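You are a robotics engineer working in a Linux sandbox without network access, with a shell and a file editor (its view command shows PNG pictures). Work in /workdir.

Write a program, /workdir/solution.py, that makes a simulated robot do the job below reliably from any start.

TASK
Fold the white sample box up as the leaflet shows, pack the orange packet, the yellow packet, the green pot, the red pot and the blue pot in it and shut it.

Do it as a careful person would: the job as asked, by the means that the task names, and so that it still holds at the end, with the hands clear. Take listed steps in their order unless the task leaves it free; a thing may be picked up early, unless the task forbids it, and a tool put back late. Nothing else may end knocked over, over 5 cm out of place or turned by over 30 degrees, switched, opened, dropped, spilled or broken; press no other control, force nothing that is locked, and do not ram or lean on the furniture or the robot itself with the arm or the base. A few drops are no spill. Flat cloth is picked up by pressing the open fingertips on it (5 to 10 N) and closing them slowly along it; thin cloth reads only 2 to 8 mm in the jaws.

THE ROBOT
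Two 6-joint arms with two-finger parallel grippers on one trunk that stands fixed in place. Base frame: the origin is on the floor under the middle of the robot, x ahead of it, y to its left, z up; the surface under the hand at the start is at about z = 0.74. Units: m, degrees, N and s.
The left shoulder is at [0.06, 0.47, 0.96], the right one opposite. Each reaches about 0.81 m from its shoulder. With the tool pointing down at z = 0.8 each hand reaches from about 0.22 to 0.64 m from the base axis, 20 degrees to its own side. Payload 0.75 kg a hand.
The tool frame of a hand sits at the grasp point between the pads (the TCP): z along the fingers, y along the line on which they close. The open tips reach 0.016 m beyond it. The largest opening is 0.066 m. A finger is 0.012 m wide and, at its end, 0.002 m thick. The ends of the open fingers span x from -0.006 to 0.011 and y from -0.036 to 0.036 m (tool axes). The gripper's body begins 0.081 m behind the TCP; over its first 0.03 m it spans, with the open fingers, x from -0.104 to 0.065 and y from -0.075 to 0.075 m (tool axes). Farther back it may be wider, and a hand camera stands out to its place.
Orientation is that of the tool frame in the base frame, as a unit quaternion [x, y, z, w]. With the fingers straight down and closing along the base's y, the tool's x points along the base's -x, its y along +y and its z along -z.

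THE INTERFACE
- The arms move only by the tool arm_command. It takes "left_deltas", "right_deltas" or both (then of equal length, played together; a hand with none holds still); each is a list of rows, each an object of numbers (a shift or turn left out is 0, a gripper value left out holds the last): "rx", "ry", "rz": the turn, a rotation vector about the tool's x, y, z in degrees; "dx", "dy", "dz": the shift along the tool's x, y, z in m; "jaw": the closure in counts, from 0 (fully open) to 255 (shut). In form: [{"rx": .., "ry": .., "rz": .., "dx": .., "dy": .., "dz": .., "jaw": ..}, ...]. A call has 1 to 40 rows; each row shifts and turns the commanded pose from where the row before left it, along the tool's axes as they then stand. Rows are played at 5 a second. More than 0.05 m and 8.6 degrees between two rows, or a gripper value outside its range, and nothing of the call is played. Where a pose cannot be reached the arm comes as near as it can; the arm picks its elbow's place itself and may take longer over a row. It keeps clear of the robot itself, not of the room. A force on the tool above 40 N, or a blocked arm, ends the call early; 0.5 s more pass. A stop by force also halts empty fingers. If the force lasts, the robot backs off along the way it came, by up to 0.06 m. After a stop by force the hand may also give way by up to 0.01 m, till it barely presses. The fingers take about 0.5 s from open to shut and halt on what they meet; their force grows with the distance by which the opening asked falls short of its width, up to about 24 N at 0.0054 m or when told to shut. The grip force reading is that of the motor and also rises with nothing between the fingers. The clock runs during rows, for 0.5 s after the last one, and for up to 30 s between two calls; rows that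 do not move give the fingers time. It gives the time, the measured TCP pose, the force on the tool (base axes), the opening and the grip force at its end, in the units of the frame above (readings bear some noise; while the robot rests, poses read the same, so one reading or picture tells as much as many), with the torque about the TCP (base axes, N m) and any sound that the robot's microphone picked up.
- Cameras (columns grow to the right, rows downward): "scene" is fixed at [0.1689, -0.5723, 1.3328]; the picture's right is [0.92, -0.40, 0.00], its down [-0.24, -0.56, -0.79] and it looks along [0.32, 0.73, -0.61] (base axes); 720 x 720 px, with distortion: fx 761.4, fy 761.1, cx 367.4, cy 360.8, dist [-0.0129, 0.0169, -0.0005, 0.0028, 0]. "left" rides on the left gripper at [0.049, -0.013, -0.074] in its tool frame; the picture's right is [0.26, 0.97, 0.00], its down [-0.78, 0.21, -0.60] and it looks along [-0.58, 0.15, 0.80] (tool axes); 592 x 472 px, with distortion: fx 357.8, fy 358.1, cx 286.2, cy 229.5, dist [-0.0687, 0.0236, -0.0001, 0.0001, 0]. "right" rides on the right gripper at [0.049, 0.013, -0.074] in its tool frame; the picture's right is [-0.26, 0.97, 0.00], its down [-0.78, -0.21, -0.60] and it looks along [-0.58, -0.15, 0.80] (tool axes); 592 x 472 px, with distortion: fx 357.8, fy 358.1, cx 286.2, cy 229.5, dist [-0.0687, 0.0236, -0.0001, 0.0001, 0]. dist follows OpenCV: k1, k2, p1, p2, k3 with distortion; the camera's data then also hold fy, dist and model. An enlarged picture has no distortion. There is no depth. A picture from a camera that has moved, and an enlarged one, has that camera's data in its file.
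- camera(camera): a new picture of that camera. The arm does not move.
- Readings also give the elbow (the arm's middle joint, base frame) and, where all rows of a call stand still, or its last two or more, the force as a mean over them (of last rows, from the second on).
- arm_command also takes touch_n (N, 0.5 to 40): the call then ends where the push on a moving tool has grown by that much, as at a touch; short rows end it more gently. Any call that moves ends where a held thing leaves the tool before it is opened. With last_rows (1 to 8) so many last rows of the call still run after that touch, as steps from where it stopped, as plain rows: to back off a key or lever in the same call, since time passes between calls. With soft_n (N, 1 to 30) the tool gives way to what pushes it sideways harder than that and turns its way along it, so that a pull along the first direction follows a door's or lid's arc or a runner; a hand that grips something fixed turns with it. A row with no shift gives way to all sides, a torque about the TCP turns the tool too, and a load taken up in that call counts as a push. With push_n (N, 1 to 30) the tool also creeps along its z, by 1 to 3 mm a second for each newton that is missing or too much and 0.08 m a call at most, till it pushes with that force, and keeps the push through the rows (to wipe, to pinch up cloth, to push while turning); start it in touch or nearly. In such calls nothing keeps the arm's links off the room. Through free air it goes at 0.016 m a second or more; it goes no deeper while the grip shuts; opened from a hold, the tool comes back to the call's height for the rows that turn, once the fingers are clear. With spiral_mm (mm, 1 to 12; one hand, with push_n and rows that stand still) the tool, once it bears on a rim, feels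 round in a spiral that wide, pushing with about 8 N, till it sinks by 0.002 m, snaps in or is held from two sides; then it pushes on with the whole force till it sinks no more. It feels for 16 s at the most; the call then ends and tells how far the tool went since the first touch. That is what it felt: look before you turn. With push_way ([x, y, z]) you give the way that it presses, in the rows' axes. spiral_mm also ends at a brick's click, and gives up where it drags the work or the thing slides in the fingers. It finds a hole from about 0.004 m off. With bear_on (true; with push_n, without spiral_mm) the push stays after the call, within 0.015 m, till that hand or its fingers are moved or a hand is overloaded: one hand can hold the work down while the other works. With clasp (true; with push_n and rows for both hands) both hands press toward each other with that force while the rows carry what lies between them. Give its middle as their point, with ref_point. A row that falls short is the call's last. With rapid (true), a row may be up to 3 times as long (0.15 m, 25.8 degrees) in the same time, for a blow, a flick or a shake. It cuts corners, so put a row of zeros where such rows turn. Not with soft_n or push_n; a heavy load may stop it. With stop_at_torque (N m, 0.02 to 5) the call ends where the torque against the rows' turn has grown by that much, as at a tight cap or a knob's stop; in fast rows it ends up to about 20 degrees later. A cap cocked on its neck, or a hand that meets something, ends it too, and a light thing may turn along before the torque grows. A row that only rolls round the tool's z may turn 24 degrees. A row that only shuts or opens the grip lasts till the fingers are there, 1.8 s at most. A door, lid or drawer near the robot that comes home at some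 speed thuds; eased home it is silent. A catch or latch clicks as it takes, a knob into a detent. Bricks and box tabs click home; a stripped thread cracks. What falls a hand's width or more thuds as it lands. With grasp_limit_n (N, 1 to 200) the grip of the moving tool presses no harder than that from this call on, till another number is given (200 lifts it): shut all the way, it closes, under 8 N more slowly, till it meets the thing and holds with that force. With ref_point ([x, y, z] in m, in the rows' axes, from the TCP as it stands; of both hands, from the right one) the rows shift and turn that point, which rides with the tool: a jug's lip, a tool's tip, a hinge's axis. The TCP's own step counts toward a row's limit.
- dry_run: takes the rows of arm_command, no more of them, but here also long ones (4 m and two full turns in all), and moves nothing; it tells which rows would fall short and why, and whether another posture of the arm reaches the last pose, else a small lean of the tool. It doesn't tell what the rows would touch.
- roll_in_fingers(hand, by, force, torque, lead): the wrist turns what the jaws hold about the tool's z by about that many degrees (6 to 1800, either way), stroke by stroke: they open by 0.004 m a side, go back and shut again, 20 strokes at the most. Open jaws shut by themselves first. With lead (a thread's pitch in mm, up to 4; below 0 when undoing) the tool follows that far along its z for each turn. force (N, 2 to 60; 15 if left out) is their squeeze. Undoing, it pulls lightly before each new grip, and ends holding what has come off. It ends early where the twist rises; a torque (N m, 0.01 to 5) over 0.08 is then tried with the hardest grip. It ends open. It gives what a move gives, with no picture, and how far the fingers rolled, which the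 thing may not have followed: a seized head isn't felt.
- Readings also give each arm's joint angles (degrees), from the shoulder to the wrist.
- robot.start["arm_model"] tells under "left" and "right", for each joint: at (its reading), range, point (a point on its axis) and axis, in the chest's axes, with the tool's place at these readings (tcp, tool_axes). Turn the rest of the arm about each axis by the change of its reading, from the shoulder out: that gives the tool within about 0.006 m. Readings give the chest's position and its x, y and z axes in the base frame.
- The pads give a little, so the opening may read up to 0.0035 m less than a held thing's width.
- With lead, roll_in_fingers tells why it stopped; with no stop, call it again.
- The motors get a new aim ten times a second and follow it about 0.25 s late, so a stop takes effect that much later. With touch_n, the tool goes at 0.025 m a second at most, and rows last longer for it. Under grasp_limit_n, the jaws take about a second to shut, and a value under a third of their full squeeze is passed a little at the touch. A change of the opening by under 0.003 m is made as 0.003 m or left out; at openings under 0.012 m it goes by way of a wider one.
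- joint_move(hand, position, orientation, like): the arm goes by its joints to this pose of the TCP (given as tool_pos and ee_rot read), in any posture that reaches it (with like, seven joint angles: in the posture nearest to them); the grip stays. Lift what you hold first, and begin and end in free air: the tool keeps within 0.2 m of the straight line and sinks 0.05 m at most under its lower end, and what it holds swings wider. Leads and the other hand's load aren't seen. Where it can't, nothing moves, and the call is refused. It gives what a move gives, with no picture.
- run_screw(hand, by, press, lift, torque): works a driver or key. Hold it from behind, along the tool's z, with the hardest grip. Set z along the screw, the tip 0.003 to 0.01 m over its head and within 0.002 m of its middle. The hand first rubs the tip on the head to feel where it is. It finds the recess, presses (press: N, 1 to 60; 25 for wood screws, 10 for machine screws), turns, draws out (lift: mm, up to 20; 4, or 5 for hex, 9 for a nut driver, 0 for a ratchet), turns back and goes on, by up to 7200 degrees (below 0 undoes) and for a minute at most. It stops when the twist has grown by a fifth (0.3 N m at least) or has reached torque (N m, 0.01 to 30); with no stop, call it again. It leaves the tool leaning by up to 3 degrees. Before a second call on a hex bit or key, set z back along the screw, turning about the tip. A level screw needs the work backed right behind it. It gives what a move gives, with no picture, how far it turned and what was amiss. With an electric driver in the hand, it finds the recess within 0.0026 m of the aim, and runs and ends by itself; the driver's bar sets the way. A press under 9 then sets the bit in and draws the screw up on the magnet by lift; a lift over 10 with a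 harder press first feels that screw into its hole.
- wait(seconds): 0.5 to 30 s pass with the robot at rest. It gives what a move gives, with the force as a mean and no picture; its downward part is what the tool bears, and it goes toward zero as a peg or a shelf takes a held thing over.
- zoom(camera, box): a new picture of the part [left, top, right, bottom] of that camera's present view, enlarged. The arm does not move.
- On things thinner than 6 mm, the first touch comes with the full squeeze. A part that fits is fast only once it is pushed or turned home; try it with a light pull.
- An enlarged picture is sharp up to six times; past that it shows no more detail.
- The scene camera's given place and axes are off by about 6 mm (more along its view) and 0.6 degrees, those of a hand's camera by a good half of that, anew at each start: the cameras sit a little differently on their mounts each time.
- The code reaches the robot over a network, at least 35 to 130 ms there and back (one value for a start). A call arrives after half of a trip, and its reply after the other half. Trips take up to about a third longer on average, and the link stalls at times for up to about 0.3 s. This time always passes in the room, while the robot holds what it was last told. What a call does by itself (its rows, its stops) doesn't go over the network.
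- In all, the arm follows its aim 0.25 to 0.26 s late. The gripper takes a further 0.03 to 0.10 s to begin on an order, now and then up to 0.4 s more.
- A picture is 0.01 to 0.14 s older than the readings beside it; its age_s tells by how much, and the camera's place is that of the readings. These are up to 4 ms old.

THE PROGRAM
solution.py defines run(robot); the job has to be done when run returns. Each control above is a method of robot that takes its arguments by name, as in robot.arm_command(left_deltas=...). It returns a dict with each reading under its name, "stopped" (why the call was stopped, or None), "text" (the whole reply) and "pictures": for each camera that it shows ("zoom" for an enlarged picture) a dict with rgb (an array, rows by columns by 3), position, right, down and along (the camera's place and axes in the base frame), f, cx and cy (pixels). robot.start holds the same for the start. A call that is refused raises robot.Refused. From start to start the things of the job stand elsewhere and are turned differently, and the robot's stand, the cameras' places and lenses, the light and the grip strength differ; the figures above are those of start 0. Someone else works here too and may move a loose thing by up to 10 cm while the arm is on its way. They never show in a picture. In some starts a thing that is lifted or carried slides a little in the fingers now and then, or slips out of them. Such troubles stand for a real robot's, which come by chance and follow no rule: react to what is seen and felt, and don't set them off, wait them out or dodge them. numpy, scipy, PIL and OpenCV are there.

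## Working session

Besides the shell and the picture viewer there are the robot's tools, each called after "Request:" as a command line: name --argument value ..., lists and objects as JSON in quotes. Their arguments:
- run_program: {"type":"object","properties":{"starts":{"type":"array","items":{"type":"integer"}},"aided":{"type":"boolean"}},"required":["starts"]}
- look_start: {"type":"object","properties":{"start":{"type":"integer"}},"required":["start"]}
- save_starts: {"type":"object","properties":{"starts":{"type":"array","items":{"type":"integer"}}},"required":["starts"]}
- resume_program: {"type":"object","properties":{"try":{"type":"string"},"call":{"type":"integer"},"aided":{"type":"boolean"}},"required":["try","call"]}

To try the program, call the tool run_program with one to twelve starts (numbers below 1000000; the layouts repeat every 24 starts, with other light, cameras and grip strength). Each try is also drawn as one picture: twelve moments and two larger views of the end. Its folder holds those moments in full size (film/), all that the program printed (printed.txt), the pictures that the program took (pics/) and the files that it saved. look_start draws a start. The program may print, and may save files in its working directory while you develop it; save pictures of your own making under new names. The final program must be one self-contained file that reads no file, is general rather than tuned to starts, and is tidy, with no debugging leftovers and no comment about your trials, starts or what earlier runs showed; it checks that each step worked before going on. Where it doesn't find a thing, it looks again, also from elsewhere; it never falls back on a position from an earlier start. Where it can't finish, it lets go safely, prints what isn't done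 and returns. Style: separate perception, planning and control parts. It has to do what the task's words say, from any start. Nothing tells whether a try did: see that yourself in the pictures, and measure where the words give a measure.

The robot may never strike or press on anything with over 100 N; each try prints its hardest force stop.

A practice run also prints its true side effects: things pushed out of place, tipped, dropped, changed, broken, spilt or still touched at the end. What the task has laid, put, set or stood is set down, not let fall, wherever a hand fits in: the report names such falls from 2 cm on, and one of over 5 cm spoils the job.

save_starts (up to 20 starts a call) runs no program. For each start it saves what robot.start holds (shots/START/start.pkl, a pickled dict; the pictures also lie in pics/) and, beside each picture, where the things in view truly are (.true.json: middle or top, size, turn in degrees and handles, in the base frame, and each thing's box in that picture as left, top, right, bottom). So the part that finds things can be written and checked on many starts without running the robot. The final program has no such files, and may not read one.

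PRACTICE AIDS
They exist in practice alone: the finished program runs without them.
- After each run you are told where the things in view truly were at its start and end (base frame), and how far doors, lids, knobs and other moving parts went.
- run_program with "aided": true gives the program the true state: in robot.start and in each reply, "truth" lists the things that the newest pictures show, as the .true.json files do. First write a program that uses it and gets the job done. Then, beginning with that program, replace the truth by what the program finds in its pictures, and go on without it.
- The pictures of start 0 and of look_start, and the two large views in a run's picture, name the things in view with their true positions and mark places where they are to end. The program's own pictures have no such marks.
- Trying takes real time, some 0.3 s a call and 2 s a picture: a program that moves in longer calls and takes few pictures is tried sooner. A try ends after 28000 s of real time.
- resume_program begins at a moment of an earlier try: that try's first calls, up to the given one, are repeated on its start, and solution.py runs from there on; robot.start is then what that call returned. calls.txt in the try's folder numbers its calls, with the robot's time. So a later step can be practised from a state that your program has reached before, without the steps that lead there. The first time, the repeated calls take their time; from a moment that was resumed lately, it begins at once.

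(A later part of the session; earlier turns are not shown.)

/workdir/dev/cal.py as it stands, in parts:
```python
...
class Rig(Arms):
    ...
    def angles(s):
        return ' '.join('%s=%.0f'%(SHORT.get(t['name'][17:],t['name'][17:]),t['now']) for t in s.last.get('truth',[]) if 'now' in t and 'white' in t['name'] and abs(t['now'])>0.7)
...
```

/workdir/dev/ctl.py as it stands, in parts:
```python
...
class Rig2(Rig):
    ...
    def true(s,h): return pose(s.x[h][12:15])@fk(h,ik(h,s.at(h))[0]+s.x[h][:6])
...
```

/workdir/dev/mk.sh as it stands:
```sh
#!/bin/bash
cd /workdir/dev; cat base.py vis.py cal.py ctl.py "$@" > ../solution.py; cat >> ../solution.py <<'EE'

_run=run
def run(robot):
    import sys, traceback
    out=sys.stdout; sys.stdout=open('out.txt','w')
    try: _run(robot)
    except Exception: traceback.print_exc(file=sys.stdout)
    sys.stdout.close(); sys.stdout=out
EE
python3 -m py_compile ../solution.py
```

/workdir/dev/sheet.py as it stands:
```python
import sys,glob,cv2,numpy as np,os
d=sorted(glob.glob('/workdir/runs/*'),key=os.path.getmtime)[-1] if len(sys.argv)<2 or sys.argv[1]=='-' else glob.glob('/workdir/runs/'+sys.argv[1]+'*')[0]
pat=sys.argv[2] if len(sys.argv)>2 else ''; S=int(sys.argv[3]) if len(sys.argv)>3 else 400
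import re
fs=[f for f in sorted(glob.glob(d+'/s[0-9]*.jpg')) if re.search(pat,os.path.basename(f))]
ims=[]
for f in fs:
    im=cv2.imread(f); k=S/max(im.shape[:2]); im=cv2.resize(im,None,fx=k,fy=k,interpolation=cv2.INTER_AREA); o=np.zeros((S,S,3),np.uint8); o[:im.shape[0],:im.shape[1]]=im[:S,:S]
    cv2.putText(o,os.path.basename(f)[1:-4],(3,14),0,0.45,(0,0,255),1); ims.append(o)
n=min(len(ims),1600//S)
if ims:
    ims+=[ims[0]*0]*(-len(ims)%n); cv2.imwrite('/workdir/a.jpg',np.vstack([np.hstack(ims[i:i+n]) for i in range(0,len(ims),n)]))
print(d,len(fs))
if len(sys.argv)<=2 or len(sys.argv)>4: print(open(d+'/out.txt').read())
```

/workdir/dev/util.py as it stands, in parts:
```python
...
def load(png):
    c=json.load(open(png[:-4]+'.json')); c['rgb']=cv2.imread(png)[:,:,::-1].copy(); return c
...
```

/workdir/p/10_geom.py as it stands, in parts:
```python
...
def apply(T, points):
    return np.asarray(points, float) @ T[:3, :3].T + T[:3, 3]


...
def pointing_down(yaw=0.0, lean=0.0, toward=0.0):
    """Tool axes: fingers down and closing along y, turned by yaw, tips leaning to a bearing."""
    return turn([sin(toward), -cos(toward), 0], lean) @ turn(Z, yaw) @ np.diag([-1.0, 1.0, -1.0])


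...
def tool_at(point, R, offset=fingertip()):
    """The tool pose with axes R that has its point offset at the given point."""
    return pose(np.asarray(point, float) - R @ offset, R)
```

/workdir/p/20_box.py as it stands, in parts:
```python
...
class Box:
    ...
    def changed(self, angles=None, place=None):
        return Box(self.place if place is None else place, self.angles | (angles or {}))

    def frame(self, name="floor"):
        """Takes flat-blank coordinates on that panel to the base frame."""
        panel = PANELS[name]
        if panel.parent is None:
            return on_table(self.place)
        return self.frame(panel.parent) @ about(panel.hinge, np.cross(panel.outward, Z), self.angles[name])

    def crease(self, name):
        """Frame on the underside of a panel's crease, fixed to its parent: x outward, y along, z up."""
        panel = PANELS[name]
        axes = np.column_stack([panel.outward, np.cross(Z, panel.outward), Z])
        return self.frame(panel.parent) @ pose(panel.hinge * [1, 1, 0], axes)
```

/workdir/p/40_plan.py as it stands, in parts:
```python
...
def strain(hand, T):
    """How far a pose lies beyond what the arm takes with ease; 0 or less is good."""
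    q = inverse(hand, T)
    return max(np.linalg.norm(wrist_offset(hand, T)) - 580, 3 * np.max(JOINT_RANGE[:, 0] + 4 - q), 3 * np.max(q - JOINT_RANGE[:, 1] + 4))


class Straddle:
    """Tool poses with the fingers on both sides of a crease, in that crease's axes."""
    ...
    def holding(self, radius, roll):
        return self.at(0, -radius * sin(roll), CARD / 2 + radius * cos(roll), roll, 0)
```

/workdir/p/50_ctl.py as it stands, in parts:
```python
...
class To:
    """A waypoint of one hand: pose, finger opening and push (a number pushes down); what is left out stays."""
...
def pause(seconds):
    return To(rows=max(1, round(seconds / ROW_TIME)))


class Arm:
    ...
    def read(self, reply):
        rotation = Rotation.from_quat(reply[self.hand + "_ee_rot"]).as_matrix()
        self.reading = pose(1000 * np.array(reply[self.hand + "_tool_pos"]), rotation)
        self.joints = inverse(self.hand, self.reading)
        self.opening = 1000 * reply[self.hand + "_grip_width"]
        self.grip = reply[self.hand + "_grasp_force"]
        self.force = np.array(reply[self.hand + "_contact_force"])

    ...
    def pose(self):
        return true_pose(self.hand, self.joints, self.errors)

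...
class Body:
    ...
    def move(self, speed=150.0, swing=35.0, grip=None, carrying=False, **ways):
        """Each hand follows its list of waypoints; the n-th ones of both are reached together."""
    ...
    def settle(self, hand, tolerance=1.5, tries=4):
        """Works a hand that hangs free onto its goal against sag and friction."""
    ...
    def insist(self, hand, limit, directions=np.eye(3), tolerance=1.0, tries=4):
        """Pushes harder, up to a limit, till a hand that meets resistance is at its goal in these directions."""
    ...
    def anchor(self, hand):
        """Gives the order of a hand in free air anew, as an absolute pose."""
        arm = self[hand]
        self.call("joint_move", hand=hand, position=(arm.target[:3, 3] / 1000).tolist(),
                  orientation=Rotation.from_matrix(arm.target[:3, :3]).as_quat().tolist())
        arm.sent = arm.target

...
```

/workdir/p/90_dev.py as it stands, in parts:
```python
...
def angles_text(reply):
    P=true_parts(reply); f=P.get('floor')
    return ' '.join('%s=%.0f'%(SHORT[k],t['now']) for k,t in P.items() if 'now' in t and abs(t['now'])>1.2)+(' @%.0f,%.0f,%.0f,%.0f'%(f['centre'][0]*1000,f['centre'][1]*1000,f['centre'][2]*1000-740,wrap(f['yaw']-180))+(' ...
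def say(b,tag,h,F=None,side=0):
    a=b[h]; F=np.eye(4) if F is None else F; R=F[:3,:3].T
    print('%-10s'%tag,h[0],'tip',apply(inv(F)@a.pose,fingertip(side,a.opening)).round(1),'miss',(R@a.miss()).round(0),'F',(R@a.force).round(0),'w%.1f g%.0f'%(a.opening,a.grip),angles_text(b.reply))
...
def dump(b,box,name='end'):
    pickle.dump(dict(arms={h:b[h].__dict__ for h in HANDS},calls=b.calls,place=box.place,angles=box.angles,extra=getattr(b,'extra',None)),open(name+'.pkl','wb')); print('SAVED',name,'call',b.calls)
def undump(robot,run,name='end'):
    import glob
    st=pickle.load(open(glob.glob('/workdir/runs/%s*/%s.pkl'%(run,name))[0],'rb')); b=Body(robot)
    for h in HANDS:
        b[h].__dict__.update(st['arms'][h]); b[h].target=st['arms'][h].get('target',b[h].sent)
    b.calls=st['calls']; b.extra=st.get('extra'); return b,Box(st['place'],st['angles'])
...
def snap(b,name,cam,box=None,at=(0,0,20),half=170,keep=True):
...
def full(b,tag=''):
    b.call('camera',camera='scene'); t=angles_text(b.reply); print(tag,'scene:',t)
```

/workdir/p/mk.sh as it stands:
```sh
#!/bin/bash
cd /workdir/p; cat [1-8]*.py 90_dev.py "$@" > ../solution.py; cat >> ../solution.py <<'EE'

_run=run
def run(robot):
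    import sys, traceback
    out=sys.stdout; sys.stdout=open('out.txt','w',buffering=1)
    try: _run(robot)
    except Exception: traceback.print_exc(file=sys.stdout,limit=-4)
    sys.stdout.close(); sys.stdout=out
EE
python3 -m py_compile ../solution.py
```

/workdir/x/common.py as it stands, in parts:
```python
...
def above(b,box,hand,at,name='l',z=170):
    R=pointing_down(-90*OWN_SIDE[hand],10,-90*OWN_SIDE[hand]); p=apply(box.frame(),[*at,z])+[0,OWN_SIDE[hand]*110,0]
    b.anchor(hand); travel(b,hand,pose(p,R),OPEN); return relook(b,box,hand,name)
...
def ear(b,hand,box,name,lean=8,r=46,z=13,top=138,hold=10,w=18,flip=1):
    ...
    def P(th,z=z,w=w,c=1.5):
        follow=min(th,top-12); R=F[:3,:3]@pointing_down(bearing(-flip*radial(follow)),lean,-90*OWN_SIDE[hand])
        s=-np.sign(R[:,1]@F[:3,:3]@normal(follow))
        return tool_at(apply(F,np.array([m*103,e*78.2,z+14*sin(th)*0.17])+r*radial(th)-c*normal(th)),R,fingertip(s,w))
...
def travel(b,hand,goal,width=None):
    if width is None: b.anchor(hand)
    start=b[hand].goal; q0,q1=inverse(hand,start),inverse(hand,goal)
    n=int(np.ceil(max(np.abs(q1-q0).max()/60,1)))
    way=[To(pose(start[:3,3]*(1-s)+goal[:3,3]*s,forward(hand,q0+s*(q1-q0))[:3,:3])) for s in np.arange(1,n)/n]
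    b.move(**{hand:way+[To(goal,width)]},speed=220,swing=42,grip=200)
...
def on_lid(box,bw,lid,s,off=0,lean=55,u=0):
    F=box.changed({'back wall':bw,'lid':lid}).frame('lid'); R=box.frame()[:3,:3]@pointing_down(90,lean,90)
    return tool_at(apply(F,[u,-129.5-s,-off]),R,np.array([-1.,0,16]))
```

View /workdir/a.jpg

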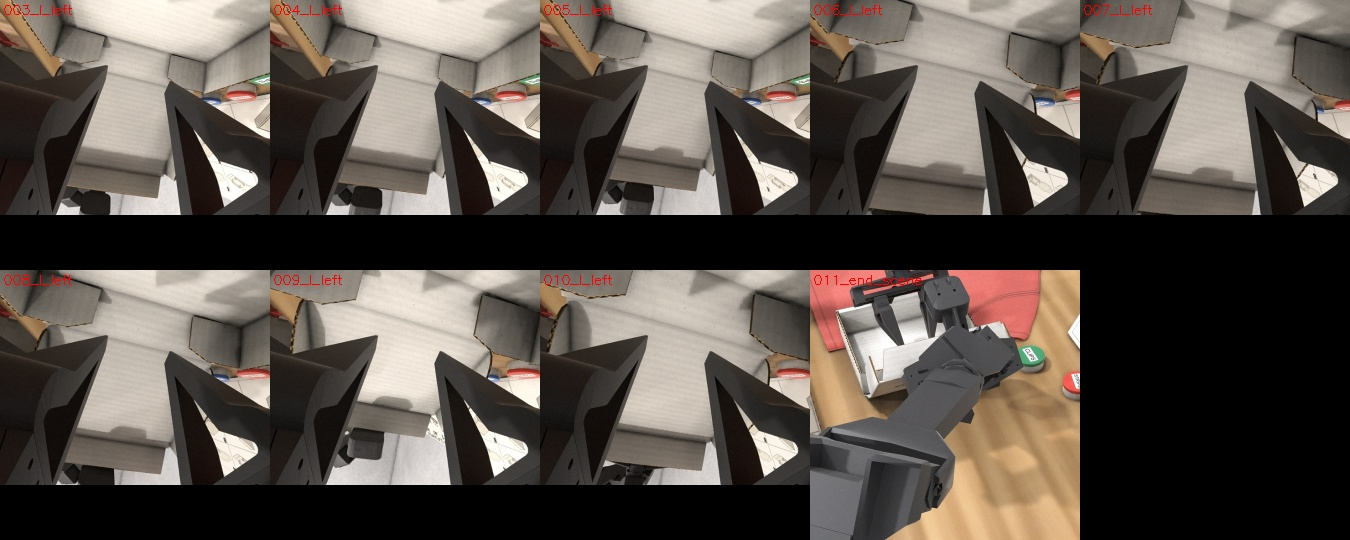

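```bash
cd /workdir; cat > x/e22.py <<'E'
def run(robot):
    b,box=undump(robot,'061','wings'); h='right'; mv=lambda *way,**k: b.move(right=list(way),**k); F=box.frame(); fl=box.angles['flap']
    R=F[:3,:3]@pointing_down(-90,42,-90); L=lambda v,z,x=-1.: tool_at(apply(F,[0,v,z]),R,np.array([x,0,16]))
    travel(b,'left',L(100,130),40); b.move(left=[L(78,64,8),To()]); b.settle('left'); b.move(left=[L(78,53,8),To(L(78,51,8),push=18,rows=3),To()],speed=30); say(b,'pin','left',F)
    def H(bw,fl=fl,r=24):
        F=box.changed({'back wall':bw}).crease('flap'); return Straddle(h,F,-50,24).holding(r,fl-90)
    op=lambda t: fl-min(t*.7,42)
    top=max(t for t in range(50,76,5) if strain(h,H(t,op(t)))<5)
    travel(b,h,H(0,r=80),30); mv(H(0,r=50),To()); b.settle(h); mv(H(0),To(width=0),pause(.6),grip=20,speed=60); say(b,'pinch',h,box.frame())
    mv(*[H(t,op(t)) for t in np.linspace(10,top,7)],pause(1),speed=80); say(b,'lift%d'%top,h,box.frame()); full(b)
    mv(H(50,fl-15),H(28,fl),To(width=30,rows=2),H(28,fl,r=80),speed=80,grip=200); say(b,'away',h,box.frame()); snap(b,'l','left',box); print('    ',angles_text(b.reply))
    R2=F[:3,:3]@pointing_down(90,55,90); P=lambda v,z: tool_at(apply(F,[0,v,z]),R2,np.array([-1.,0,16]))
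    travel(b,h,P(-315,200),50); mv(P(-315,70),P(-285,40),P(-245,28),To()); say(b,'under',h,F)
    mv(*[on_lid(box,*k,120) for k in ((25,0),(45,2),(60,5),(75,8),(90,12))],To(),speed=80); say(b,'90',h,F); snap(b,'l','left',box); print('    ',angles_text(b.reply))
    for k in ((25,110,0,55),(40,92,0,50),(50,78,0,46),(60,68,0,42),(67,62,0,40)):
        mv(on_lid(box,90,*k),To(),speed=40); say(b,'%d'%k[0],h,F); snap(b,'l','left',box,keep=True); print('    ',angles_text(b.reply))
    b.insist(h,10,tries=2); say(b,'67',h,F); snap(b,'mid','scene',box,(0,0,40),half=200); dump(b,box,'ajar')
    b.move(left=[To(push=0,rows=2),L(84,56,8),L(104,66),L(100,77),To()],speed=60); b.settle('left'); snap(b,'l','left',box); print('    ',angles_text(b.reply))
    b.move(left=[L(66,77),To()],speed=30); say(b,'push','left',F); snap(b,'l','left',box); print('    ',angles_text(b.reply))
    b.move(left=[L(67,64),To()],right=[on_lid(box,90,80,60,0,40),To()],speed=20); b.insist(h,14,tries=2); say(b,'80',h,F); say(b,'80','left',F);  snap(b,'l','left',box); print('    ',angles_text(b.reply))
    b.move(left=[L(100,72),To()],speed=60);  snap(b,'l','left',box); print('    ',angles_text(b.reply))
    mv(To(on_lid(box,90,90,60,0,40),push=18,rows=6),To(),speed=20); say(b,'90',h,F);  snap(b,'l','left',box); print('    ',angles_text(b.reply)); dump(b,box,'down')
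    mv(To(push=0,rows=2),on_lid(box,90,90,60,60,40),To(),speed=40); snap(b,'l','left',box); print('    ',angles_text(b.reply)); full(b)
    snap(b,'end','scene',box,(0,0,40),half=200)
E
cd p; ./mk.sh ../x/common.py ../x/e22.py
```

```text
(no output)
```

Request:
resume_program --try "061_start6" --call 471 --aided true

```text
start 6: the program ran to its end; ended at 965 s after 49 calls; force stops 0; side effects: sample box lid is still touched; picture: runs/066_start6/film.png
truly, at the start (base frame, m): white sample box middle [0.389, 0.011, 0.741], turned -177.0 degrees; orange packet middle [0.598, -0.048, 0.75], turned -99.0 degrees; white sample box inside top [0.389, 0.01, 0.743], turned -177.0 degrees; yellow packet middle [0.607, -0.196, 0.75], turned -97.0 degrees; green pot middle [0.554, 0.194, 0.75], turned -89.0 degrees; red pot middle [0.6, 0.108, 0.75], turned -102.0 degrees; blue pot middle [0.596, 0.031, 0.75], turned -80.0 degrees; white sample box wall top middle [0.382, 0.144, 0.741], turned to -0.0 degrees (shut 90.0, open 0.0); white sample box inner wall middle [0.38, 0.171, 0.741], turned to 0.0 degrees (shut 90.0, open 0.0); white sample box front wall middle [0.383, 0.117, 0.741], turned to -0.0 degrees (shut 90.0, open 0.0); white sample box right front ear middle [0.258, 0.112, 0.741], turned to -0.0 degrees (shut 90.0, open 0.0); white sample box back wall middle [0.395, -0.094, 0.741], turned to -0.0 degrees (shut 90.0, open 0.0); white sample box right back ear middle [0.27, -0.101, 0.741], turned to 0.0 degrees (shut 90.0, open 0.0); white sample box lid middle [0.401, -0.195, 0.741], turned to 0.0 degrees (shut 90.0, open 0.0); white sample box right lid wing middle [0.286, -0.204, 0.741], turned to 0.0 degrees (shut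 90.0, open 0.0); white sample box right side middle [0.264, 0.004, 0.741], turned to 0.0 degrees (shut 90.0, open 0.0)
truly, at the end (base frame, m): white sample box middle [0.389, 0.098, 0.741], turned 178.0 degrees; orange packet middle [0.598, -0.048, 0.75], turned -99.0 degrees; yellow packet middle [0.607, -0.196, 0.75], turned -97.0 degrees; green pot middle [0.555, 0.194, 0.75], turned -89.0 degrees; red pot middle [0.6, 0.108, 0.75], turned -102.0 degrees; blue pot middle [0.596, 0.031, 0.75], turned -80.0 degrees; white sample box wall top middle [0.392, 0.177, 0.79], turned to 90.1 degrees (shut 90.0, open 0.0); white sample box lid middle [0.387, 0.022, 0.816], turned to 110.4 degrees (shut 90.0, open 0.0); white sample box lid flap middle [0.389, 0.089, 0.864], turned to 80.4 degrees (shut 90.0, open 0.0); white sample box front wall middle [0.392, 0.18, 0.766], turned to 89.4 degrees (shut 90.0, open 0.0); white sample box inner wall middle [0.392, 0.173, 0.766], turned to 89.0 degrees (shut 90.0, open 0.0); white sample box right front ear middle [0.319, 0.179, 0.766], turned to 89.6 degrees (shut 90.0, open 0.0); white sample box right lid wing middle [0.293, 0.041, 0.807], turned to 99.2 degrees (shut 90.0, open 0.0); white sample box left lid wing middle [0.481, 0.035, 0.807], turned to 100.4 degrees (shut 90.0, open 0.0); white sample box back wall middle [0.386, -0.006, 0.75], turned to 20.5 degrees (shut 90.0, open 0.0); white sample box right back ear middle [0.293, 0.049, 0.766], turned to 163.8 degrees (shut 90.0, open 0.0)
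truly, parts that move: white sample box wall top turns from 90 (shut) to 0 (open) degrees: -0 at the start, -0 to 94.4 on the way, 90.1 at the end; white sample box inner wall turns from 90 (shut) to 0 (open) degrees: 0 at the start, 0 to 89 on the way, 89 at the end; white sample box front wall turns from 90 (shut) to 0 (open) degrees: -0 at the start, -0 to 90.6 on the way, 89.4 at the end; white sample box right front ear turns from 90 (shut) to 0 (open) degrees: -0 at the start, -0 to 90.8 on the way, 89.6 at the end; white sample box back wall turns from 90 (shut) to 0 (open) degrees: -0 at the start, -0 to 33.5 on the way, 20.5 at the end; white sample box right back ear turns from 90 (shut) to 0 (open) degrees: 0 at the start, 0 to 163.8 on the way, 163.8 at the end; white sample box lid turns from 90 (shut) to 0 (open) degrees: 0 at the start, 0 to 128.4 on the way, 110.4 at the end; white sample box right lid wing turns from 90 (shut) to 0 (open) degrees: 0 at the start, 0 to 114.5 on the way, 99.2 at the end
```

```bash
cd /workdir; python3 dev/sheet.py - 's00[57-9]|s01[0-5]' 300 1 | sed -E 's/ (SN|SF|ENF|EFF|WT|FW|IW)=[0-9]+//g' | cut -c1-190
```

```text
/workdir/runs/066_start6 10
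pin        l tip [-0.7 76.8 53.9] miss [ 1. -2. -0.] F [-1. -0. 27.] w40.5 g0 FL=85 ENB=83 @387,71,2,-2
pinch      r tip [ -49.3 -280.6   28.2] miss [-1. -4. -1.] F [-3. -1.  1.] w2.1 g21 FL=84 WN=90 @387,71,2,-2
lift75     r tip [ -48.7 -125.   216.5] miss [-1.  4.  2.] F [-3. -8. -2.] w2.1 g20 FL=36 WN=90 LID=47 @388,71,7,-2 tilt4
 scene: FL=36 WN=90 LID=47 @388,71,7,-2 tilt4
away       r tip [ -51.3 -227.   171.3] miss [ 1. -0.  0.] F [-0.  0. -3.] w30.0 g0 FL=80 WN=90 @388,70,2,-2 tilt1
     FL=80 WN=90 @388,70,2,-2 tilt1
under      r tip [   4.3 -247.6   25.3] miss [-4. -0. -1.] F [-3. -1.  2.] w49.8 g0 FL=80 LID=16 WN=90 WF=91 @388,70,2,-2
90         r tip [  2.7 -63.  167.8] miss [-3.  2. -5.] F [-4. -6.  4.] w50.1 g1 FL=80 LID=82 WN=90 WF=92 @388,71,3,-2 tilt1
     FL=80 LID=82 WN=90 WF=92 @388,71,3,-2 tilt1
25         r tip [  3.1 -39.9 151.4] miss [-3.  1. -6.] F [-4. -4.  5.] w49.8 g0 FL=80 LID=89 WN=104 WF=105 @388,71,1,-2
     FL=80 LID=89 WN=104 WF=105 @388,71,1,-2
40         r tip [  4.3 -28.4 119. ] miss [-4.  2. -2.] F [-3. -4.  2.] w49.8 g0 FL=80 LID=108 WN=106 WF=108 @388,71,1,-2
     FL=80 LID=108 WN=106 WF=108 @388,71,1,-2
50         r tip [  4.6 -27.3 100.7] miss [-5.  1. -3.] F [-3. -4.  4.] w49.8 g0 LID=117 FL=80 WN=106 WF=107 @388,71,1,-2
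     LID=117 FL=80 WN=106 WF=107 @388,71,1,-2
60         r tip [  3.5 -28.   85.4] miss [-3.  1. -4.] F [-3. -3.  3.] w49.8 g0 LID=124 FL=80 WN=102 WF=105 @388,71,1,-2
     LID=124 FL=80 WN=102 WF=105 @388,71,1,-2
67         r tip [  3.1 -27.6  78.8] miss [-3. -1. -7.] F [-3. -4.  4.] w49.8 g0 LID=127 FL=80 BW=24 WN=100 @388,71,1,-2
     LID=127 FL=80 BW=24 WN=100 @388,71,1,-2
67         r tip [  2.2 -28.1  74.3] miss [-2. -1. -2.] F [ 1. -0.  8.] w49.8 g0 LID=127 FL=80 BW=26 WN=102 @388,71,1,-2
SAVED ajar call 503
     LID=127 FL=80 BW=27 WN=103 @388,71,1,-2
push       l tip [-0.6 69.2 73.5] miss [1. 1. 0.] F [-2.  2.  2.] w40.5 g0 LID=127 FL=80 BW=27 WN=103 @388,71,1,-2
     LID=127 FL=80 BW=27 WN=103 @388,71,1,-2
80         r tip [  1.3 -22.1  66.4] miss [-1. -4. -8.] F [ 1.  2. 20.] w49.8 g0 LID=128 FL=80 BW=33 WN=112 @388,71,1,-2
80         l tip [-1.2 68.9 60.3] miss [1. 2. 0.] F [-0.  1.  1.] w40.5 g0 LID=128 FL=80 BW=33 WN=112 @388,71,1,-2
     LID=128 FL=80 BW=33 WN=112 @388,71,1,-2
     LID=128 FL=80 BW=33 WN=113 @388,71,1,-2
90         r tip [  1.4 -21.3  64.8] miss [ -1.  -4. -17.] F [ 0.  5. 28.] w49.5 g0 LID=128 FL=80 BW=34 WN=114 @388,71,1,-2
     LID=128 FL=80 BW=34 WN=114 @388,71,1,-2
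SAVED down call 516
     LID=110 FL=80 WN=99 WF=100 @389,98,1,-2
 scene: LID=110 FL=80 WN=99 WF=100 @389,98,1,-2
```

View /workdir/a.jpg

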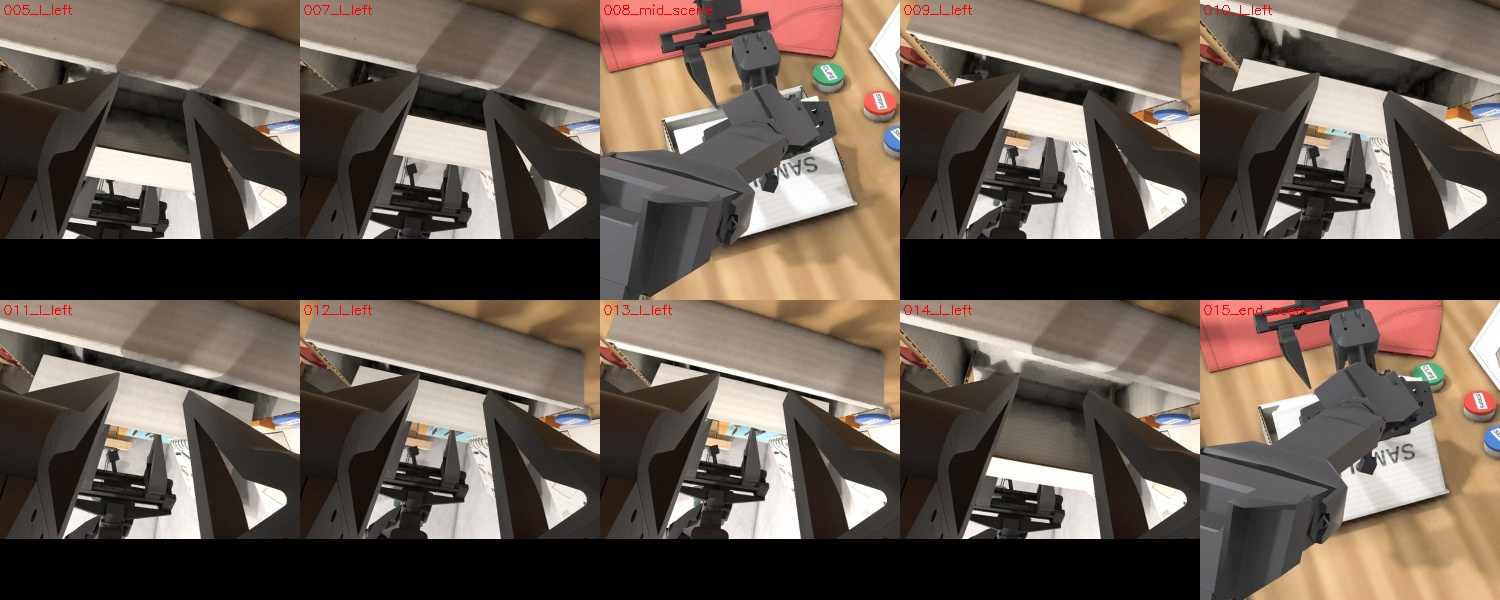

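```bash
cd /workdir; cat runs/056_start6/out.txt | cut -c1-170 | head -24; python3 - <<'E'
import pickle,json,glob
t=json.load(open('/workdir/shots/6/pics/000_scene.true.json')) if glob.glob('/workdir/shots/6/pics/000_scene.true.json') else None
print(glob.glob('/workdir/shots/6/pics/*'))
t=json.load(open(glob.glob('/workdir/shots/6/pics/*scene*.true.json')[0]))
for k in (t if isinstance(t,list) else t['things']):
    if any(s in k['name'] for s in ('orange','green','back wall','inside')) or k['name']=='white sample box': print(k)
E
```

```text
pin strain -101 [-33.  31. 112. -35.  30. -94.]
pin        l tip [ -2.4 109.6   4.8] miss [ 2.  0. -0.] F [-2.  1. 25.] w63.6 g0 SN=80 SF=82 @385,70,2,0
far back ear strain [-32, -31, 14] [np.float64(-61.0), np.float64(36.0), np.float64(91.0)]
start      r tip [ 105.8 -127.1   17.9] miss [-1.  2. -2.] F [-5. -4.  0.] w9.9 g0 EFB=1 WF=1 @385,70,2,0
top        r tip [ 76.8 -30.   19.7] miss [ 6. -5. -2.] F [-8. -5.  2.] w8.7 g1 EFB=146 SF=84 SN=80 @384,69,1,-1
away       r tip [ 55.7 -85.1  87.3] miss [0. 3. 5.] F [ 0.  1. -2.] w30.0 g0 EFB=83 SF=83 SN=80 @379,66,2,-2
near back ear strain [-88, -60, 10] [np.float64(-34.0), np.float64(-125.0), np.float64(-169.0)]
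start      r tip [-103.5 -124.2   20. ] miss [-1. -1. -4.] F [-0.  1.  0.] w9.9 g1 SN=81 @379,66,2,-2
top        r tip [-78.3 -35.3  17.3] miss [-5.  1.  0.] F [-1. -4.  1.] w9.6 g0 SN=80 SF=83 EFB=82 @380,64,2,-1
away       r tip [-54.4 -81.1  86.2] miss [-2. -0.  3.] F [ 1.  1. -2.] w30.6 g0 SN=79 EFB=82 SF=83 @380,64,2,-1
pin strain -76 [ 46.  40.  94.  25.  34. 118.]
pin        r tip [   0.5 -130.3    5.9] miss [-0.  0. -1.] F [ 4.  3. 23.] w66.0 g0 ENB=83 EFB=82 WF=1 SN=79 SF=83 @380,64,2,-1
far front ear strain [-67, -73, -55] [np.float64(66.0), np.float64(-32.0), np.float64(-69.0)]
start      l tip [101.8 127.2  15.9] miss [3. 1. 0.] F [-4.  3.  1.] w8.1 g0 EFF=4 ENB=83 EFB=82 SF=84 @380,64,2,-1
top        l tip [71.1 41.5 18.6] miss [-1. -2. -0.] F [-5.  4.  1.] w8.7 g2 EFF=136 SF=80 ENB=83 EFB=82 @380,64,2,-1
away       l tip [53.6 81.5 85.7] miss [-0.  0.  4.] F [ 1.  0. -2.] w30.0 g0 EFF=76 ENB=83 EFB=82 SF=80 @380,64,2,-1
near front ear strain [-131, -78, 7] [np.float64(53.0), np.float64(140.0), np.float64(168.0)]
start      l tip [-101.7  124.3   20.2] miss [-3.  4. -4.] F [ 2. -1.  2.] w9.9 g0 ENB=83 EFB=82 SN=79 @380,64,2,-1
top        l tip [-65.8  38.6  20.4] miss [-4.  1. -2.] F [-3.  4.  0.] w9.9 g0 ENF=139 SN=80 ENB=83 EFB=82 @380,64,2,-1
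away       l tip [-50.6  81.4  90.7] miss [-2.  0. -1.] F [ 0. -0. -3.] w30.0 g0 ENF=78 ENB=83 EFB=82 SN=79 @380,64,2,-1
SAVED ears call 208
['/workdir/shots/6/pics/000_scene.png', '/workdir/shots/6/pics/000_left.json', '/workdir/shots/6/pics/000_left.png', '/workdir/shots/6/pics/000_scene.json', '/workdir/shots/6/pics/000_scene.true.json', '/workdir/shots/6/pics/000_right.true.json', '/workdir/shots/6/pics/000_right.png', '/workdir/shots/6/pics/000_left.true.json', '/workdir/shots/6/pics/000_right.json']
{'name': 'white sample box', 'centre': [0.389, 0.011, 0.741], 'size': [0.203, 0.163, 0.003], 'yaw': -177.0, 'tilt': 0, 'foot_top_z': [0.74, 0.743], 'box': [251, 333, 445, 473]}
{'name': 'orange packet', 'centre': [0.598, -0.048, 0.75], 'size': [0.055, 0.036, 0.021], 'yaw': -99.0, 'tilt': 0, 'foot_top_z': [0.74, 0.761], 'box': [490, 359, 533, 404]}
{'name': 'white sample box inside', 'top': [0.389, 0.01, 0.743], 'size': [0.176, 0.126], 'yaw': -177.0}
{'name': 'green pot', 'centre': [0.554, 0.194, 0.75], 'size': [0.048, 0.048, 0.021], 'yaw': -89.0, 'tilt': 0, 'foot_top_z': [0.74, 0.761], 'box': [391, 260, 424, 290]}
{'name': 'white sample box back wall', 'centre': [0.395, -0.094, 0.741], 'moves': 'turns', 'axis': [-1.0, -0.06, 0.0], 'pivot': [0.394, -0.07, 0.741], 'now': -0.0, 'shut_open': [90.0, 0.0], 'box': [295, 416, 464, 504]}
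```

```bash
cd /workdir; sed -i 's/follow=min(th,top-12)/follow=min(th,top-12,134)/' x/common.py
python3 - <<'E'
s=open('/workdir/x/e22.py').read()
s=s.replace("""    def H(bw""","""    ear(b,'right',box,'far back ear',lean=20,top=163,hold=2,w=9,z=16,r=47)
    ear(b,'right',box,'near back ear',top=163,hold=2,w=9,z=16,r=47); box=above(b,box,'right',(0,-100)); F=box.frame(); dump(b,box,'ready')
    def H(bw""")
open('/workdir/x/e22.py','w').write(s)
E
cd p; ./mk.sh ../x/common.py ../x/e22.py
```

```text
(no output)
```

Request:
resume_program --try "061_start6" --call 471 --aided true

```text
start 6: the program ran to its end; ended at 1016 s after 76 calls; force stops 0; side effects: none; picture: runs/067_start6/film.png
truly, at the start (base frame, m): white sample box middle [0.389, 0.011, 0.741], turned -177.0 degrees; orange packet middle [0.598, -0.048, 0.75], turned -99.0 degrees; white sample box inside top [0.389, 0.01, 0.743], turned -177.0 degrees; yellow packet middle [0.607, -0.196, 0.75], turned -97.0 degrees; green pot middle [0.554, 0.194, 0.75], turned -89.0 degrees; red pot middle [0.6, 0.108, 0.75], turned -102.0 degrees; blue pot middle [0.596, 0.031, 0.75], turned -80.0 degrees; white sample box wall top middle [0.382, 0.144, 0.741], turned to -0.0 degrees (shut 90.0, open 0.0); white sample box inner wall middle [0.38, 0.171, 0.741], turned to 0.0 degrees (shut 90.0, open 0.0); white sample box front wall middle [0.383, 0.117, 0.741], turned to -0.0 degrees (shut 90.0, open 0.0); white sample box right front ear middle [0.258, 0.112, 0.741], turned to -0.0 degrees (shut 90.0, open 0.0); white sample box back wall middle [0.395, -0.094, 0.741], turned to -0.0 degrees (shut 90.0, open 0.0); white sample box right back ear middle [0.27, -0.101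, 0.741], turned to 0.0 degrees (shut 90.0, open 0.0); white sample box lid middle [0.401, -0.195, 0.741], turned to 0.0 degrees (shut 90.0, open 0.0); white sample box right lid wing middle [0.286, -0.204, 0.741], turned to 0.0 degrees (shut 90.0, open 0.0); white sample box right side middle [0.264, 0.004, 0.741], turned to 0.0 degrees (shut 90.0, open 0.0)
truly, at the end (base frame, m): white sample box middle [0.393, 0.331, 0.751], turned 175.0 degrees; orange packet middle [0.598, -0.048, 0.75], turned -99.0 degrees; white sample box inside top [0.392, 0.329, 0.752], turned 175.0 degrees; yellow packet middle [0.607, -0.196, 0.75], turned -97.0 degrees; green pot middle [0.555, 0.194, 0.75], turned -89.0 degrees; red pot middle [0.6, 0.108, 0.75], turned -102.0 degrees; blue pot middle [0.596, 0.031, 0.75], turned -80.0 degrees; white sample box lid flap middle [0.369, 0.055, 0.798], turned to 80.2 degrees (shut 90.0, open 0.0); white sample box lid middle [0.375, 0.128, 0.76], turned to 19.2 degrees (shut 90.0, open 0.0); white sample box back wall middle [0.384, 0.225, 0.744], turned to -1.8 degrees (shut 90.0, open 0.0); white sample box left back ear middle [0.46, 0.244, 0.77], turned to 88.5 degrees (shut 90.0, open 0.0); white sample box right back ear middle [0.311, 0.254, 0.77], turned to 82.6 degrees (shut 90.0, open 0.0); white sample box left lid wing middle [0.472, 0.121, 0.779], turned to 91.3 degrees (shut 90.0, open 0.0); white sample box right lid wing middle [0.279, 0.137, 0.779], turned to 90.0 degrees (shut 90.0, open 0.0); white sample box left side middle [0.493, 0.321, 0.775], turned to 90.6 degrees (shut 90.0, open 0.0); white sample box right side middle [0.291, 0.338, 0.775], turned to 89.8 degrees (shut 90.0, open 0.0)
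truly, parts that move: white sample box wall top turns from 90 (shut) to 0 (open) degrees: -0 at the start, -0 to 95 on the way, 95 at the end; white sample box inner wall turns from 90 (shut) to 0 (open) degrees: 0 at the start, 0 to 88.5 on the way, 84.1 at the end; white sample box front wall turns from 90 (shut) to 0 (open) degrees: -0 at the start, -0 to 89.6 on the way, 89.4 at the end; white sample box right front ear turns from 90 (shut) to 0 (open) degrees: -0 at the start, -0 to 89.6 on the way, 89.6 at the end; white sample box back wall turns from 90 (shut) to 0 (open) degrees: -0 at the start, -1.8 to 0.1 on the way, -1.8 at the end; white sample box right back ear turns from 90 (shut) to 0 (open) degrees: 0 at the start, 0 to 141 on the way, 82.6 at the end; white sample box lid turns from 90 (shut) to 0 (open) degrees: 0 at the start, 0 to 60.5 on the way, 19.2 at the end; white sample box right lid wing turns from 90 (shut) to 0 (open) degrees: 0 at the start, 0 to 90 on the way, 90 at the end
```

```bash
cd /workdir; python3 dev/sheet.py - 's00[89]|s01[0-6]' 260 1 | sed -E 's/ (SN|SF|ENF|EFF|WT|FW|IW)=[0-9]+//g' | cut -c1-190
```

```text
/workdir/runs/067_start6 9
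pin        l tip [ 0.8 74.6 53.7] miss [-1.  0. -0.] F [ 1. -3. 27.] w40.5 g0 FL=85 ENB=83 @388,70,2,-2
far back ear strain [-36, -33, 21] [np.float64(-60.0), np.float64(37.0), np.float64(88.0)]
start      r tip [ 58.2 -82.1  27.3] miss [-1. -4. -7.] F [2. 4. 0.] w10.2 g11 EFB=70 WF=91 @387,78,1,-1
   TEXT 482 ['stopped in row 4 (right hand): the held thing left the tool; the commanded pose is now the measured one']
   REANCHOR True True
top        r tip [ 89.1 -23.8  33.2] miss [  2.  -7. -15.] F [-9. -8.  1.] w8.7 g0 EFB=151 @389,81,2,0
away       r tip [ 60.5 -81.2 102.7] miss [ -4.  -1. -10.] F [ 1.  1. -2.] w30.6 g0 EFB=81 @379,77,2,-5 tilt1
near back ear strain [-87, -60, -17] [np.float64(-32.0), np.float64(-123.0), np.float64(-160.0)]
start      r tip [-56.7 -82.4  20.5] miss [ 0. -3. -2.] F [ 3.  5. -2.] w9.0 g0 ENB=69 WN=90 @379,78,2,-5
top        r tip [-83.1 -28.1  25.5] miss [-8. -2. -8.] F [-1. -5.  1.] w8.7 g0 ENB=141 @379,78,2,-5
away       r tip [-53.6 -80.2  93.3] miss [-2. -1. -4.] F [ 0.  1. -2.] w29.7 g0 ENB=77 @379,78,2,-5
SAVED ready call 498
pinch      r tip [ -49.3 -281.2   28.7] miss [-1. -3. -1.] F [1. 1. 0.] w2.1 g20 FL=83 WN=90 @379,78,2,-5
lift70     r tip [ -49.2 -141.4  209.7] miss [-1.  1.  5.] F [-1. -7. -1.] w2.1 g20 FL=36 WN=90 LID=60 @380,79,10,-5 tilt6
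 scene: FL=36 WN=90 LID=60 @380,79,10,-5 tilt6
away       r tip [ -52.9 -226.9  166.4] miss [ 3. -0.  5.] F [-0.  1. -3.] w30.3 g0 FL=80 WN=90 @379,79,5,-5 tilt3
     FL=80 WN=90 @379,79,5,-5 tilt3
under      r tip [  -0.8 -246.2   24.7] miss [ 1. -2. -1.] F [-2. -1.  3.] w50.4 g0 FL=80 LID=25 WN=90 @379,80,4,-5 tilt1
   REANCHOR False True
90         r tip [  0.6 -56.1 164.7] miss [-1. -5. -2.] F [-1. -3.  0.] w50.4 g0 LID=37 FL=80 ENB=83 EFB=89 WN=90 WF=91 @394,282,2,-6
     LID=37 FL=80 ENB=83 EFB=89 WN=90 WF=91 @394,282,2,-6
25         r tip [  1.4 -34.3 150. ] miss [-1. -5. -4.] F [-1. -2.  2.] w50.4 g0 FL=80 LID=37 ENB=83 EFB=89 WN=90 WF=91 @394,282,2,-6
     FL=80 LID=37 ENB=83 EFB=89 WN=90 WF=91 @394,282,2,-6
40         r tip [  3.4 -22.7 121.1] miss [-3. -4. -4.] F [-2. -4.  2.] w50.4 g0 FL=91 LID=33 ENB=83 EFB=89 WN=90 WF=91 @395,288,2,-6
     FL=91 LID=33 ENB=83 EFB=89 WN=90 WF=91 @395,288,2,-6
50         r tip [  5.  -22.1  99.9] miss [-5. -4. -3.] F [-3. -5.  2.] w50.4 g0 FL=102 LID=25 ENB=83 EFB=89 WN=90 WF=91 @394,298,2,-5
     FL=102 LID=25 ENB=83 EFB=89 WN=90 WF=91 @394,298,2,-5
60         r tip [  3.7 -22.4  84. ] miss [-4. -4. -2.] F [-2. -4.  3.] w50.4 g0 FL=102 BW=-1 LID=20 ENB=83 WN=90 EFB=89 WF=91 @395,309,7,-5 tilt2
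     FL=102 BW=-1 LID=20 ENB=83 WN=90 EFB=89 WF=91 @395,309,7,-5 tilt2
67         r tip [  3.6 -24.2  76.3] miss [-3. -4. -4.] F [-2. -4.  1.] w50.4 g0 FL=101 BW=-2 LID=18 ENB=83 WN=90 EFB=89 WF=91 @396,311,9,-5 tilt2
     FL=101 LID=17 BW=-2 ENB=83 WN=90 EFB=89 WF=91 @396,312,8,-5 tilt2
67         r tip [ -1.4 -31.2  68.3] miss [1. 2. 4.] F [1. 1. 1.] w50.4 g1 FL=95 LID=16 BW=-2 ENB=83 WN=90 EFB=89 WF=91 @396,314,13,-6 tilt5
SAVED ajar call 528
     FL=94 BW=-2 LID=16 EFB=89 ENB=83 WF=91 WN=90 @396,314,15,-6 tilt5
push       l tip [-0.4 70.4 72.7] miss [ 0. -1.  1.] F [-2.  2.  1.] w40.5 g0 FL=94 LID=16 BW=-2 WF=91 EFB=89 WN=90 ENB=83 @396,314,14,-6 tilt5
     FL=94 LID=16 BW=-2 WF=91 EFB=89 WN=90 ENB=83 @396,314,14,-6 tilt5
80         r tip [  0.1 -25.4  57.2] miss [-0. -1.  1.] F [-1. -3.  2.] w50.4 g0 FL=92 LID=13 BW=-2 WF=91 WN=90 EFB=89 ENB=83 @392,325,18,-5 tilt6
80         l tip [-0.3 70.7 58.8] miss [0. 0. 2.] F [-0. -1.  2.] w40.5 g0 FL=92 LID=13 BW=-2 WF=91 WN=90 EFB=89 ENB=83 @392,325,18,-5 tilt6
     FL=92 LID=13 BW=-2 WF=91 WN=90 EFB=89 ENB=83 @392,325,18,-5 tilt6
     FL=92 BW=-2 LID=13 EFB=89 ENB=83 WF=91 WN=90 @392,325,17,-5 tilt6
90         r tip [ -2.4 -27.2  42.5] miss [2. 2. 5.] F [-2. -2. 21.] w50.4 g0 FL=94 BW=-2 LID=13 EFB=88 ENB=83 WF=91 WN=90 @394,327,28,-6 tilt11
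     FL=94 BW=-2 LID=13 EFB=88 ENB=83 WF=91 WN=90 @394,327,28,-6 tilt11
SAVED down call 543
     FL=80 LID=19 BW=-2 EFB=88 ENB=83 WF=91 WN=90 @393,331,11,-5 tilt3
 scene: FL=80 LID=19 BW=-2 EFB=88 ENB=83 WF=91 WN=90 @393,331,11,-5 tilt3
```

View /workdir/a.jpg

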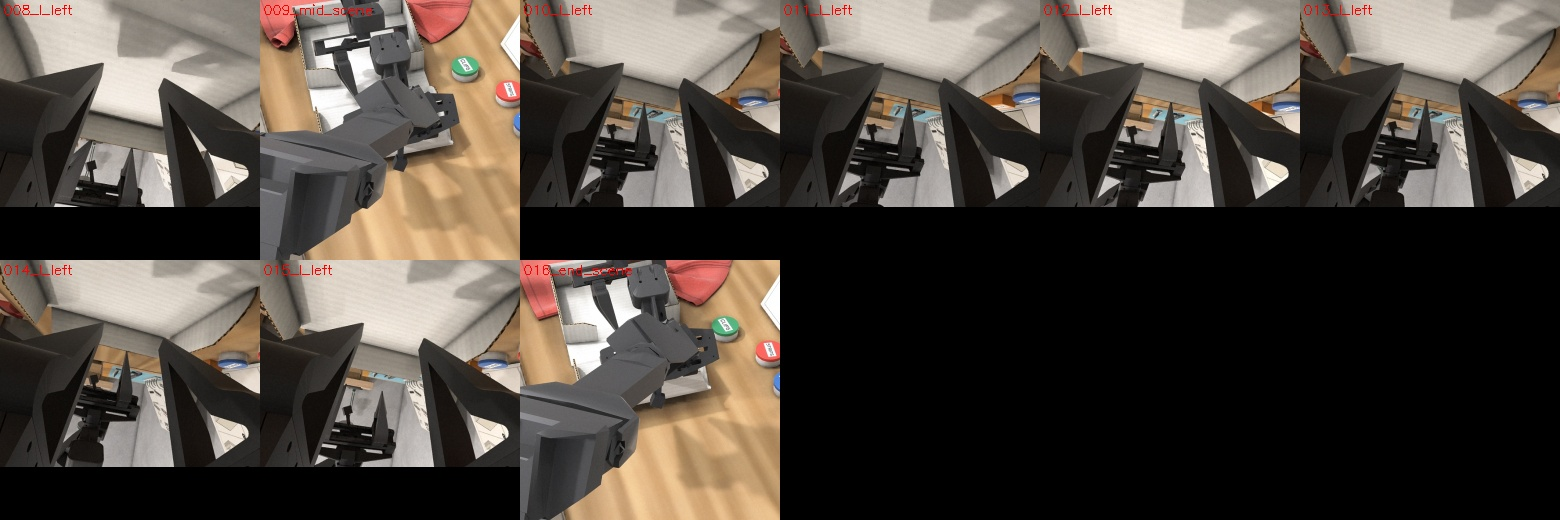

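```bash
cd /workdir; python3 - <<'E'
s=open('/workdir/x/e22.py').read()
i=s.index("    ear(b,'right',box,'far"); j=s.index("    R2=")
s=s[:i]+s[j:]
s=s.replace("undump(robot,'061','wings')","undump(robot,'064','lifted')").replace("    travel(b,'left',L(100,130),40)","    b.move(left=[To(push=0,rows=2),pose([0,40,170])@b['left'].goal]); b.anchor('left'); travel(b,'left',pose([0,60,60])@L(100,130),40); travel(b,'left',L(100,130),40)")
open('/workdir/x/e23.py','w').write(s)
E
cd p; ./mk.sh ../x/common.py ../x/e23.py
```

```text
(no output)
```

Request:
resume_program --try "064_start6" --call 484 --aided true

```text
start 6: the program ran to its end; ended at 982 s after 45 calls; force stops 0; side effects: sample box lid is still touched; picture: runs/068_start6/film.png
truly, at the start (base frame, m): white sample box middle [0.389, 0.011, 0.741], turned -177.0 degrees; orange packet middle [0.598, -0.048, 0.75], turned -99.0 degrees; white sample box inside top [0.389, 0.01, 0.743], turned -177.0 degrees; yellow packet middle [0.607, -0.196, 0.75], turned -97.0 degrees; green pot middle [0.554, 0.194, 0.75], turned -89.0 degrees; red pot middle [0.6, 0.108, 0.75], turned -102.0 degrees; blue pot middle [0.596, 0.031, 0.75], turned -80.0 degrees; white sample box wall top middle [0.382, 0.144, 0.741], turned to -0.0 degrees (shut 90.0, open 0.0); white sample box inner wall middle [0.38, 0.171, 0.741], turned to 0.0 degrees (shut 90.0, open 0.0); white sample box front wall middle [0.383, 0.117, 0.741], turned to -0.0 degrees (shut 90.0, open 0.0); white sample box right front ear middle [0.258, 0.112, 0.741], turned to -0.0 degrees (shut 90.0, open 0.0); white sample box back wall middle [0.395, -0.094, 0.741], turned to -0.0 degrees (shut 90.0, open 0.0);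 white sample box right back ear middle [0.27, -0.101, 0.741], turned to 0.0 degrees (shut 90.0, open 0.0); white sample box lid middle [0.401, -0.195, 0.741], turned to 0.0 degrees (shut 90.0, open 0.0); white sample box right lid wing middle [0.286, -0.204, 0.741], turned to 0.0 degrees (shut 90.0, open 0.0); white sample box right side middle [0.264, 0.004, 0.741], turned to 0.0 degrees (shut 90.0, open 0.0)
truly, at the end (base frame, m): white sample box middle [0.383, 0.06, 0.741], turned 177.0 degrees; orange packet middle [0.598, -0.048, 0.75], turned -99.0 degrees; yellow packet middle [0.607, -0.196, 0.75], turned -97.0 degrees; green pot middle [0.555, 0.194, 0.75], turned -89.0 degrees; red pot middle [0.6, 0.108, 0.75], turned -102.0 degrees; blue pot middle [0.596, 0.031, 0.75], turned -80.0 degrees; white sample box lid middle [0.382, 0.038, 0.829], turned to 65.7 degrees (shut 90.0, open 0.0); white sample box wall top middle [0.387, 0.138, 0.789], turned to 91.3 degrees (shut 90.0, open 0.0); white sample box front wall middle [0.387, 0.142, 0.766], turned to 89.4 degrees (shut 90.0, open 0.0); white sample box inner wall middle [0.387, 0.135, 0.766], turned to 87.9 degrees (shut 90.0, open 0.0); white sample box lid flap middle [0.386, 0.119, 0.881], turned to -9.0 degrees (shut 90.0, open 0.0); white sample box right lid wing middle [0.286, 0.055, 0.815], turned to 89.3 degrees (shut 90.0, open 0.0); white sample box right front ear middle [0.315, 0.142, 0.766], turned to 89.6 degrees (shut 90.0, open 0.0); white sample box back wall middle [0.379, -0.024, 0.766], turned to 83.2 degrees (shut 90.0, open 0.0); white sample box left lid wing middle [0.48, 0.046, 0.815], turned to 90.4 degrees (shut 90.0, open 0.0); white sample box right back ear middle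 [0.305, -0.015, 0.766], turned to 89.1 degrees (shut 90.0, open 0.0)
truly, parts that move: white sample box wall top turns from 90 (shut) to 0 (open) degrees: -0 at the start, -0 to 91.3 on the way, 91.3 at the end; white sample box inner wall turns from 90 (shut) to 0 (open) degrees: 0 at the start, 0 to 88.5 on the way, 87.9 at the end; white sample box front wall turns from 90 (shut) to 0 (open) degrees: -0 at the start, -0 to 89.9 on the way, 89.4 at the end; white sample box right front ear turns from 90 (shut) to 0 (open) degrees: -0 at the start, -0 to 90.2 on the way, 89.6 at the end; white sample box back wall turns from 90 (shut) to 0 (open) degrees: -0 at the start, -0 to 90.6 on the way, 83.2 at the end; white sample box right back ear turns from 90 (shut) to 0 (open) degrees: 0 at the start, 0 to 90.5 on the way, 89.1 at the end; white sample box lid turns from 90 (shut) to 0 (open) degrees: 0 at the start, -0.2 to 95.5 on the way, 65.7 at the end; white sample box right lid wing turns from 90 (shut) to 0 (open) degrees: 0 at the start, 0 to 90 on the way, 89.3 at the end
```

```bash
cd /workdir; python3 dev/sheet.py - 's00[6-9]|s01[0-6]' 260 1 | sed -E 's/ (SN|SF|ENF|EFF|WT|FW|IW|ENB|EFB)=[0-9]+//g' | grep -v '^     ' | cut -c1-190
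```

```text
/workdir/runs/068_start6 9
pin        l tip [ 0.9 74.6 54. ] miss [-1.  1. -0.] F [ 2. -0. 26.] w40.5 g0 FL=75 WN=90 @385,74,1,-2
under      r tip [   2.8 -249.    25.8] miss [-3.  1. -2.] F [-2. -1.  2.] w49.8 g0 FL=75 WN=90 WF=91 @385,74,1,-2
90         r tip [  2.6 -63.2 162.9] miss [-2.  2.  0.] F [-3. -5.  0.] w49.8 g0 LID=10 FL=75 WN=90 WF=91 @385,74,2,-2
25         r tip [  3.7 -42.1 146.4] miss [-4.  3. -1.] F [-2. -3.  1.] w49.8 g0 LID=22 FL=75 WF=91 WN=90 @385,74,2,-2
40         r tip [  2.9 -28.  119.4] miss [-3.  1. -2.] F [-3. -4.  3.] w49.8 g0 LID=38 FL=75 WN=90 WF=91 @385,74,1,-2
50         r tip [  2.8 -26.1 100.6] miss [-3.  0. -3.] F [-3. -3.  4.] w49.8 g0 LID=48 FL=75 BW=90 WN=90 @385,74,1,-2
60         r tip [  1.9 -26.1  86.3] miss [-2. -1. -5.] F [-3. -4.  4.] w49.8 g0 LID=58 FL=75 BW=90 WN=90 @385,74,1,-2
67         r tip [  2.  -26.   81.9] miss [ -2.  -3. -10.] F [-4. -7. 10.] w50.4 g1 LID=62 FL=75 BW=90 WN=90 @385,74,1,-2
67         r tip [  2.3 -25.6  81.7] miss [ -2.  -3. -10.] F [ -6. -14.  22.] w50.7 g3 LID=62 FL=75 BW=91 WN=90 @385,74,1,-2
SAVED ajar call 508
   REANCHOR False True
push       l tip [ 1.6 68.3 79.6] miss [-2.  1. -6.] F [-2.  5.  1.] w40.5 g0 LID=90 FL=-60 BW=87 WN=90 @385,53,1,-3
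80         r tip [  1.3 -28.   52.9] miss [-1.  1.  5.] F [ 1. -3.  4.] w49.8 g0 LID=95 FL=-69 BW=88 WN=90 @385,53,1,-3
80         l tip [ 2.4 68.4 67.5] miss [-2.  2. -7.] F [1. 2. 1.] w40.5 g0 LID=95 FL=-69 BW=88 WN=90 @385,53,1,-3
90         r tip [  1.3 -28.3  51.6] miss [-1.  3. -4.] F [ 3.  2. 30.] w49.5 g0 LID=96 FL=-67 BW=88 WN=89 @385,53,1,-3
SAVED down call 525
 scene: LID=66 FL=-9 WN=89 BW=83 @383,60,1,-3
```

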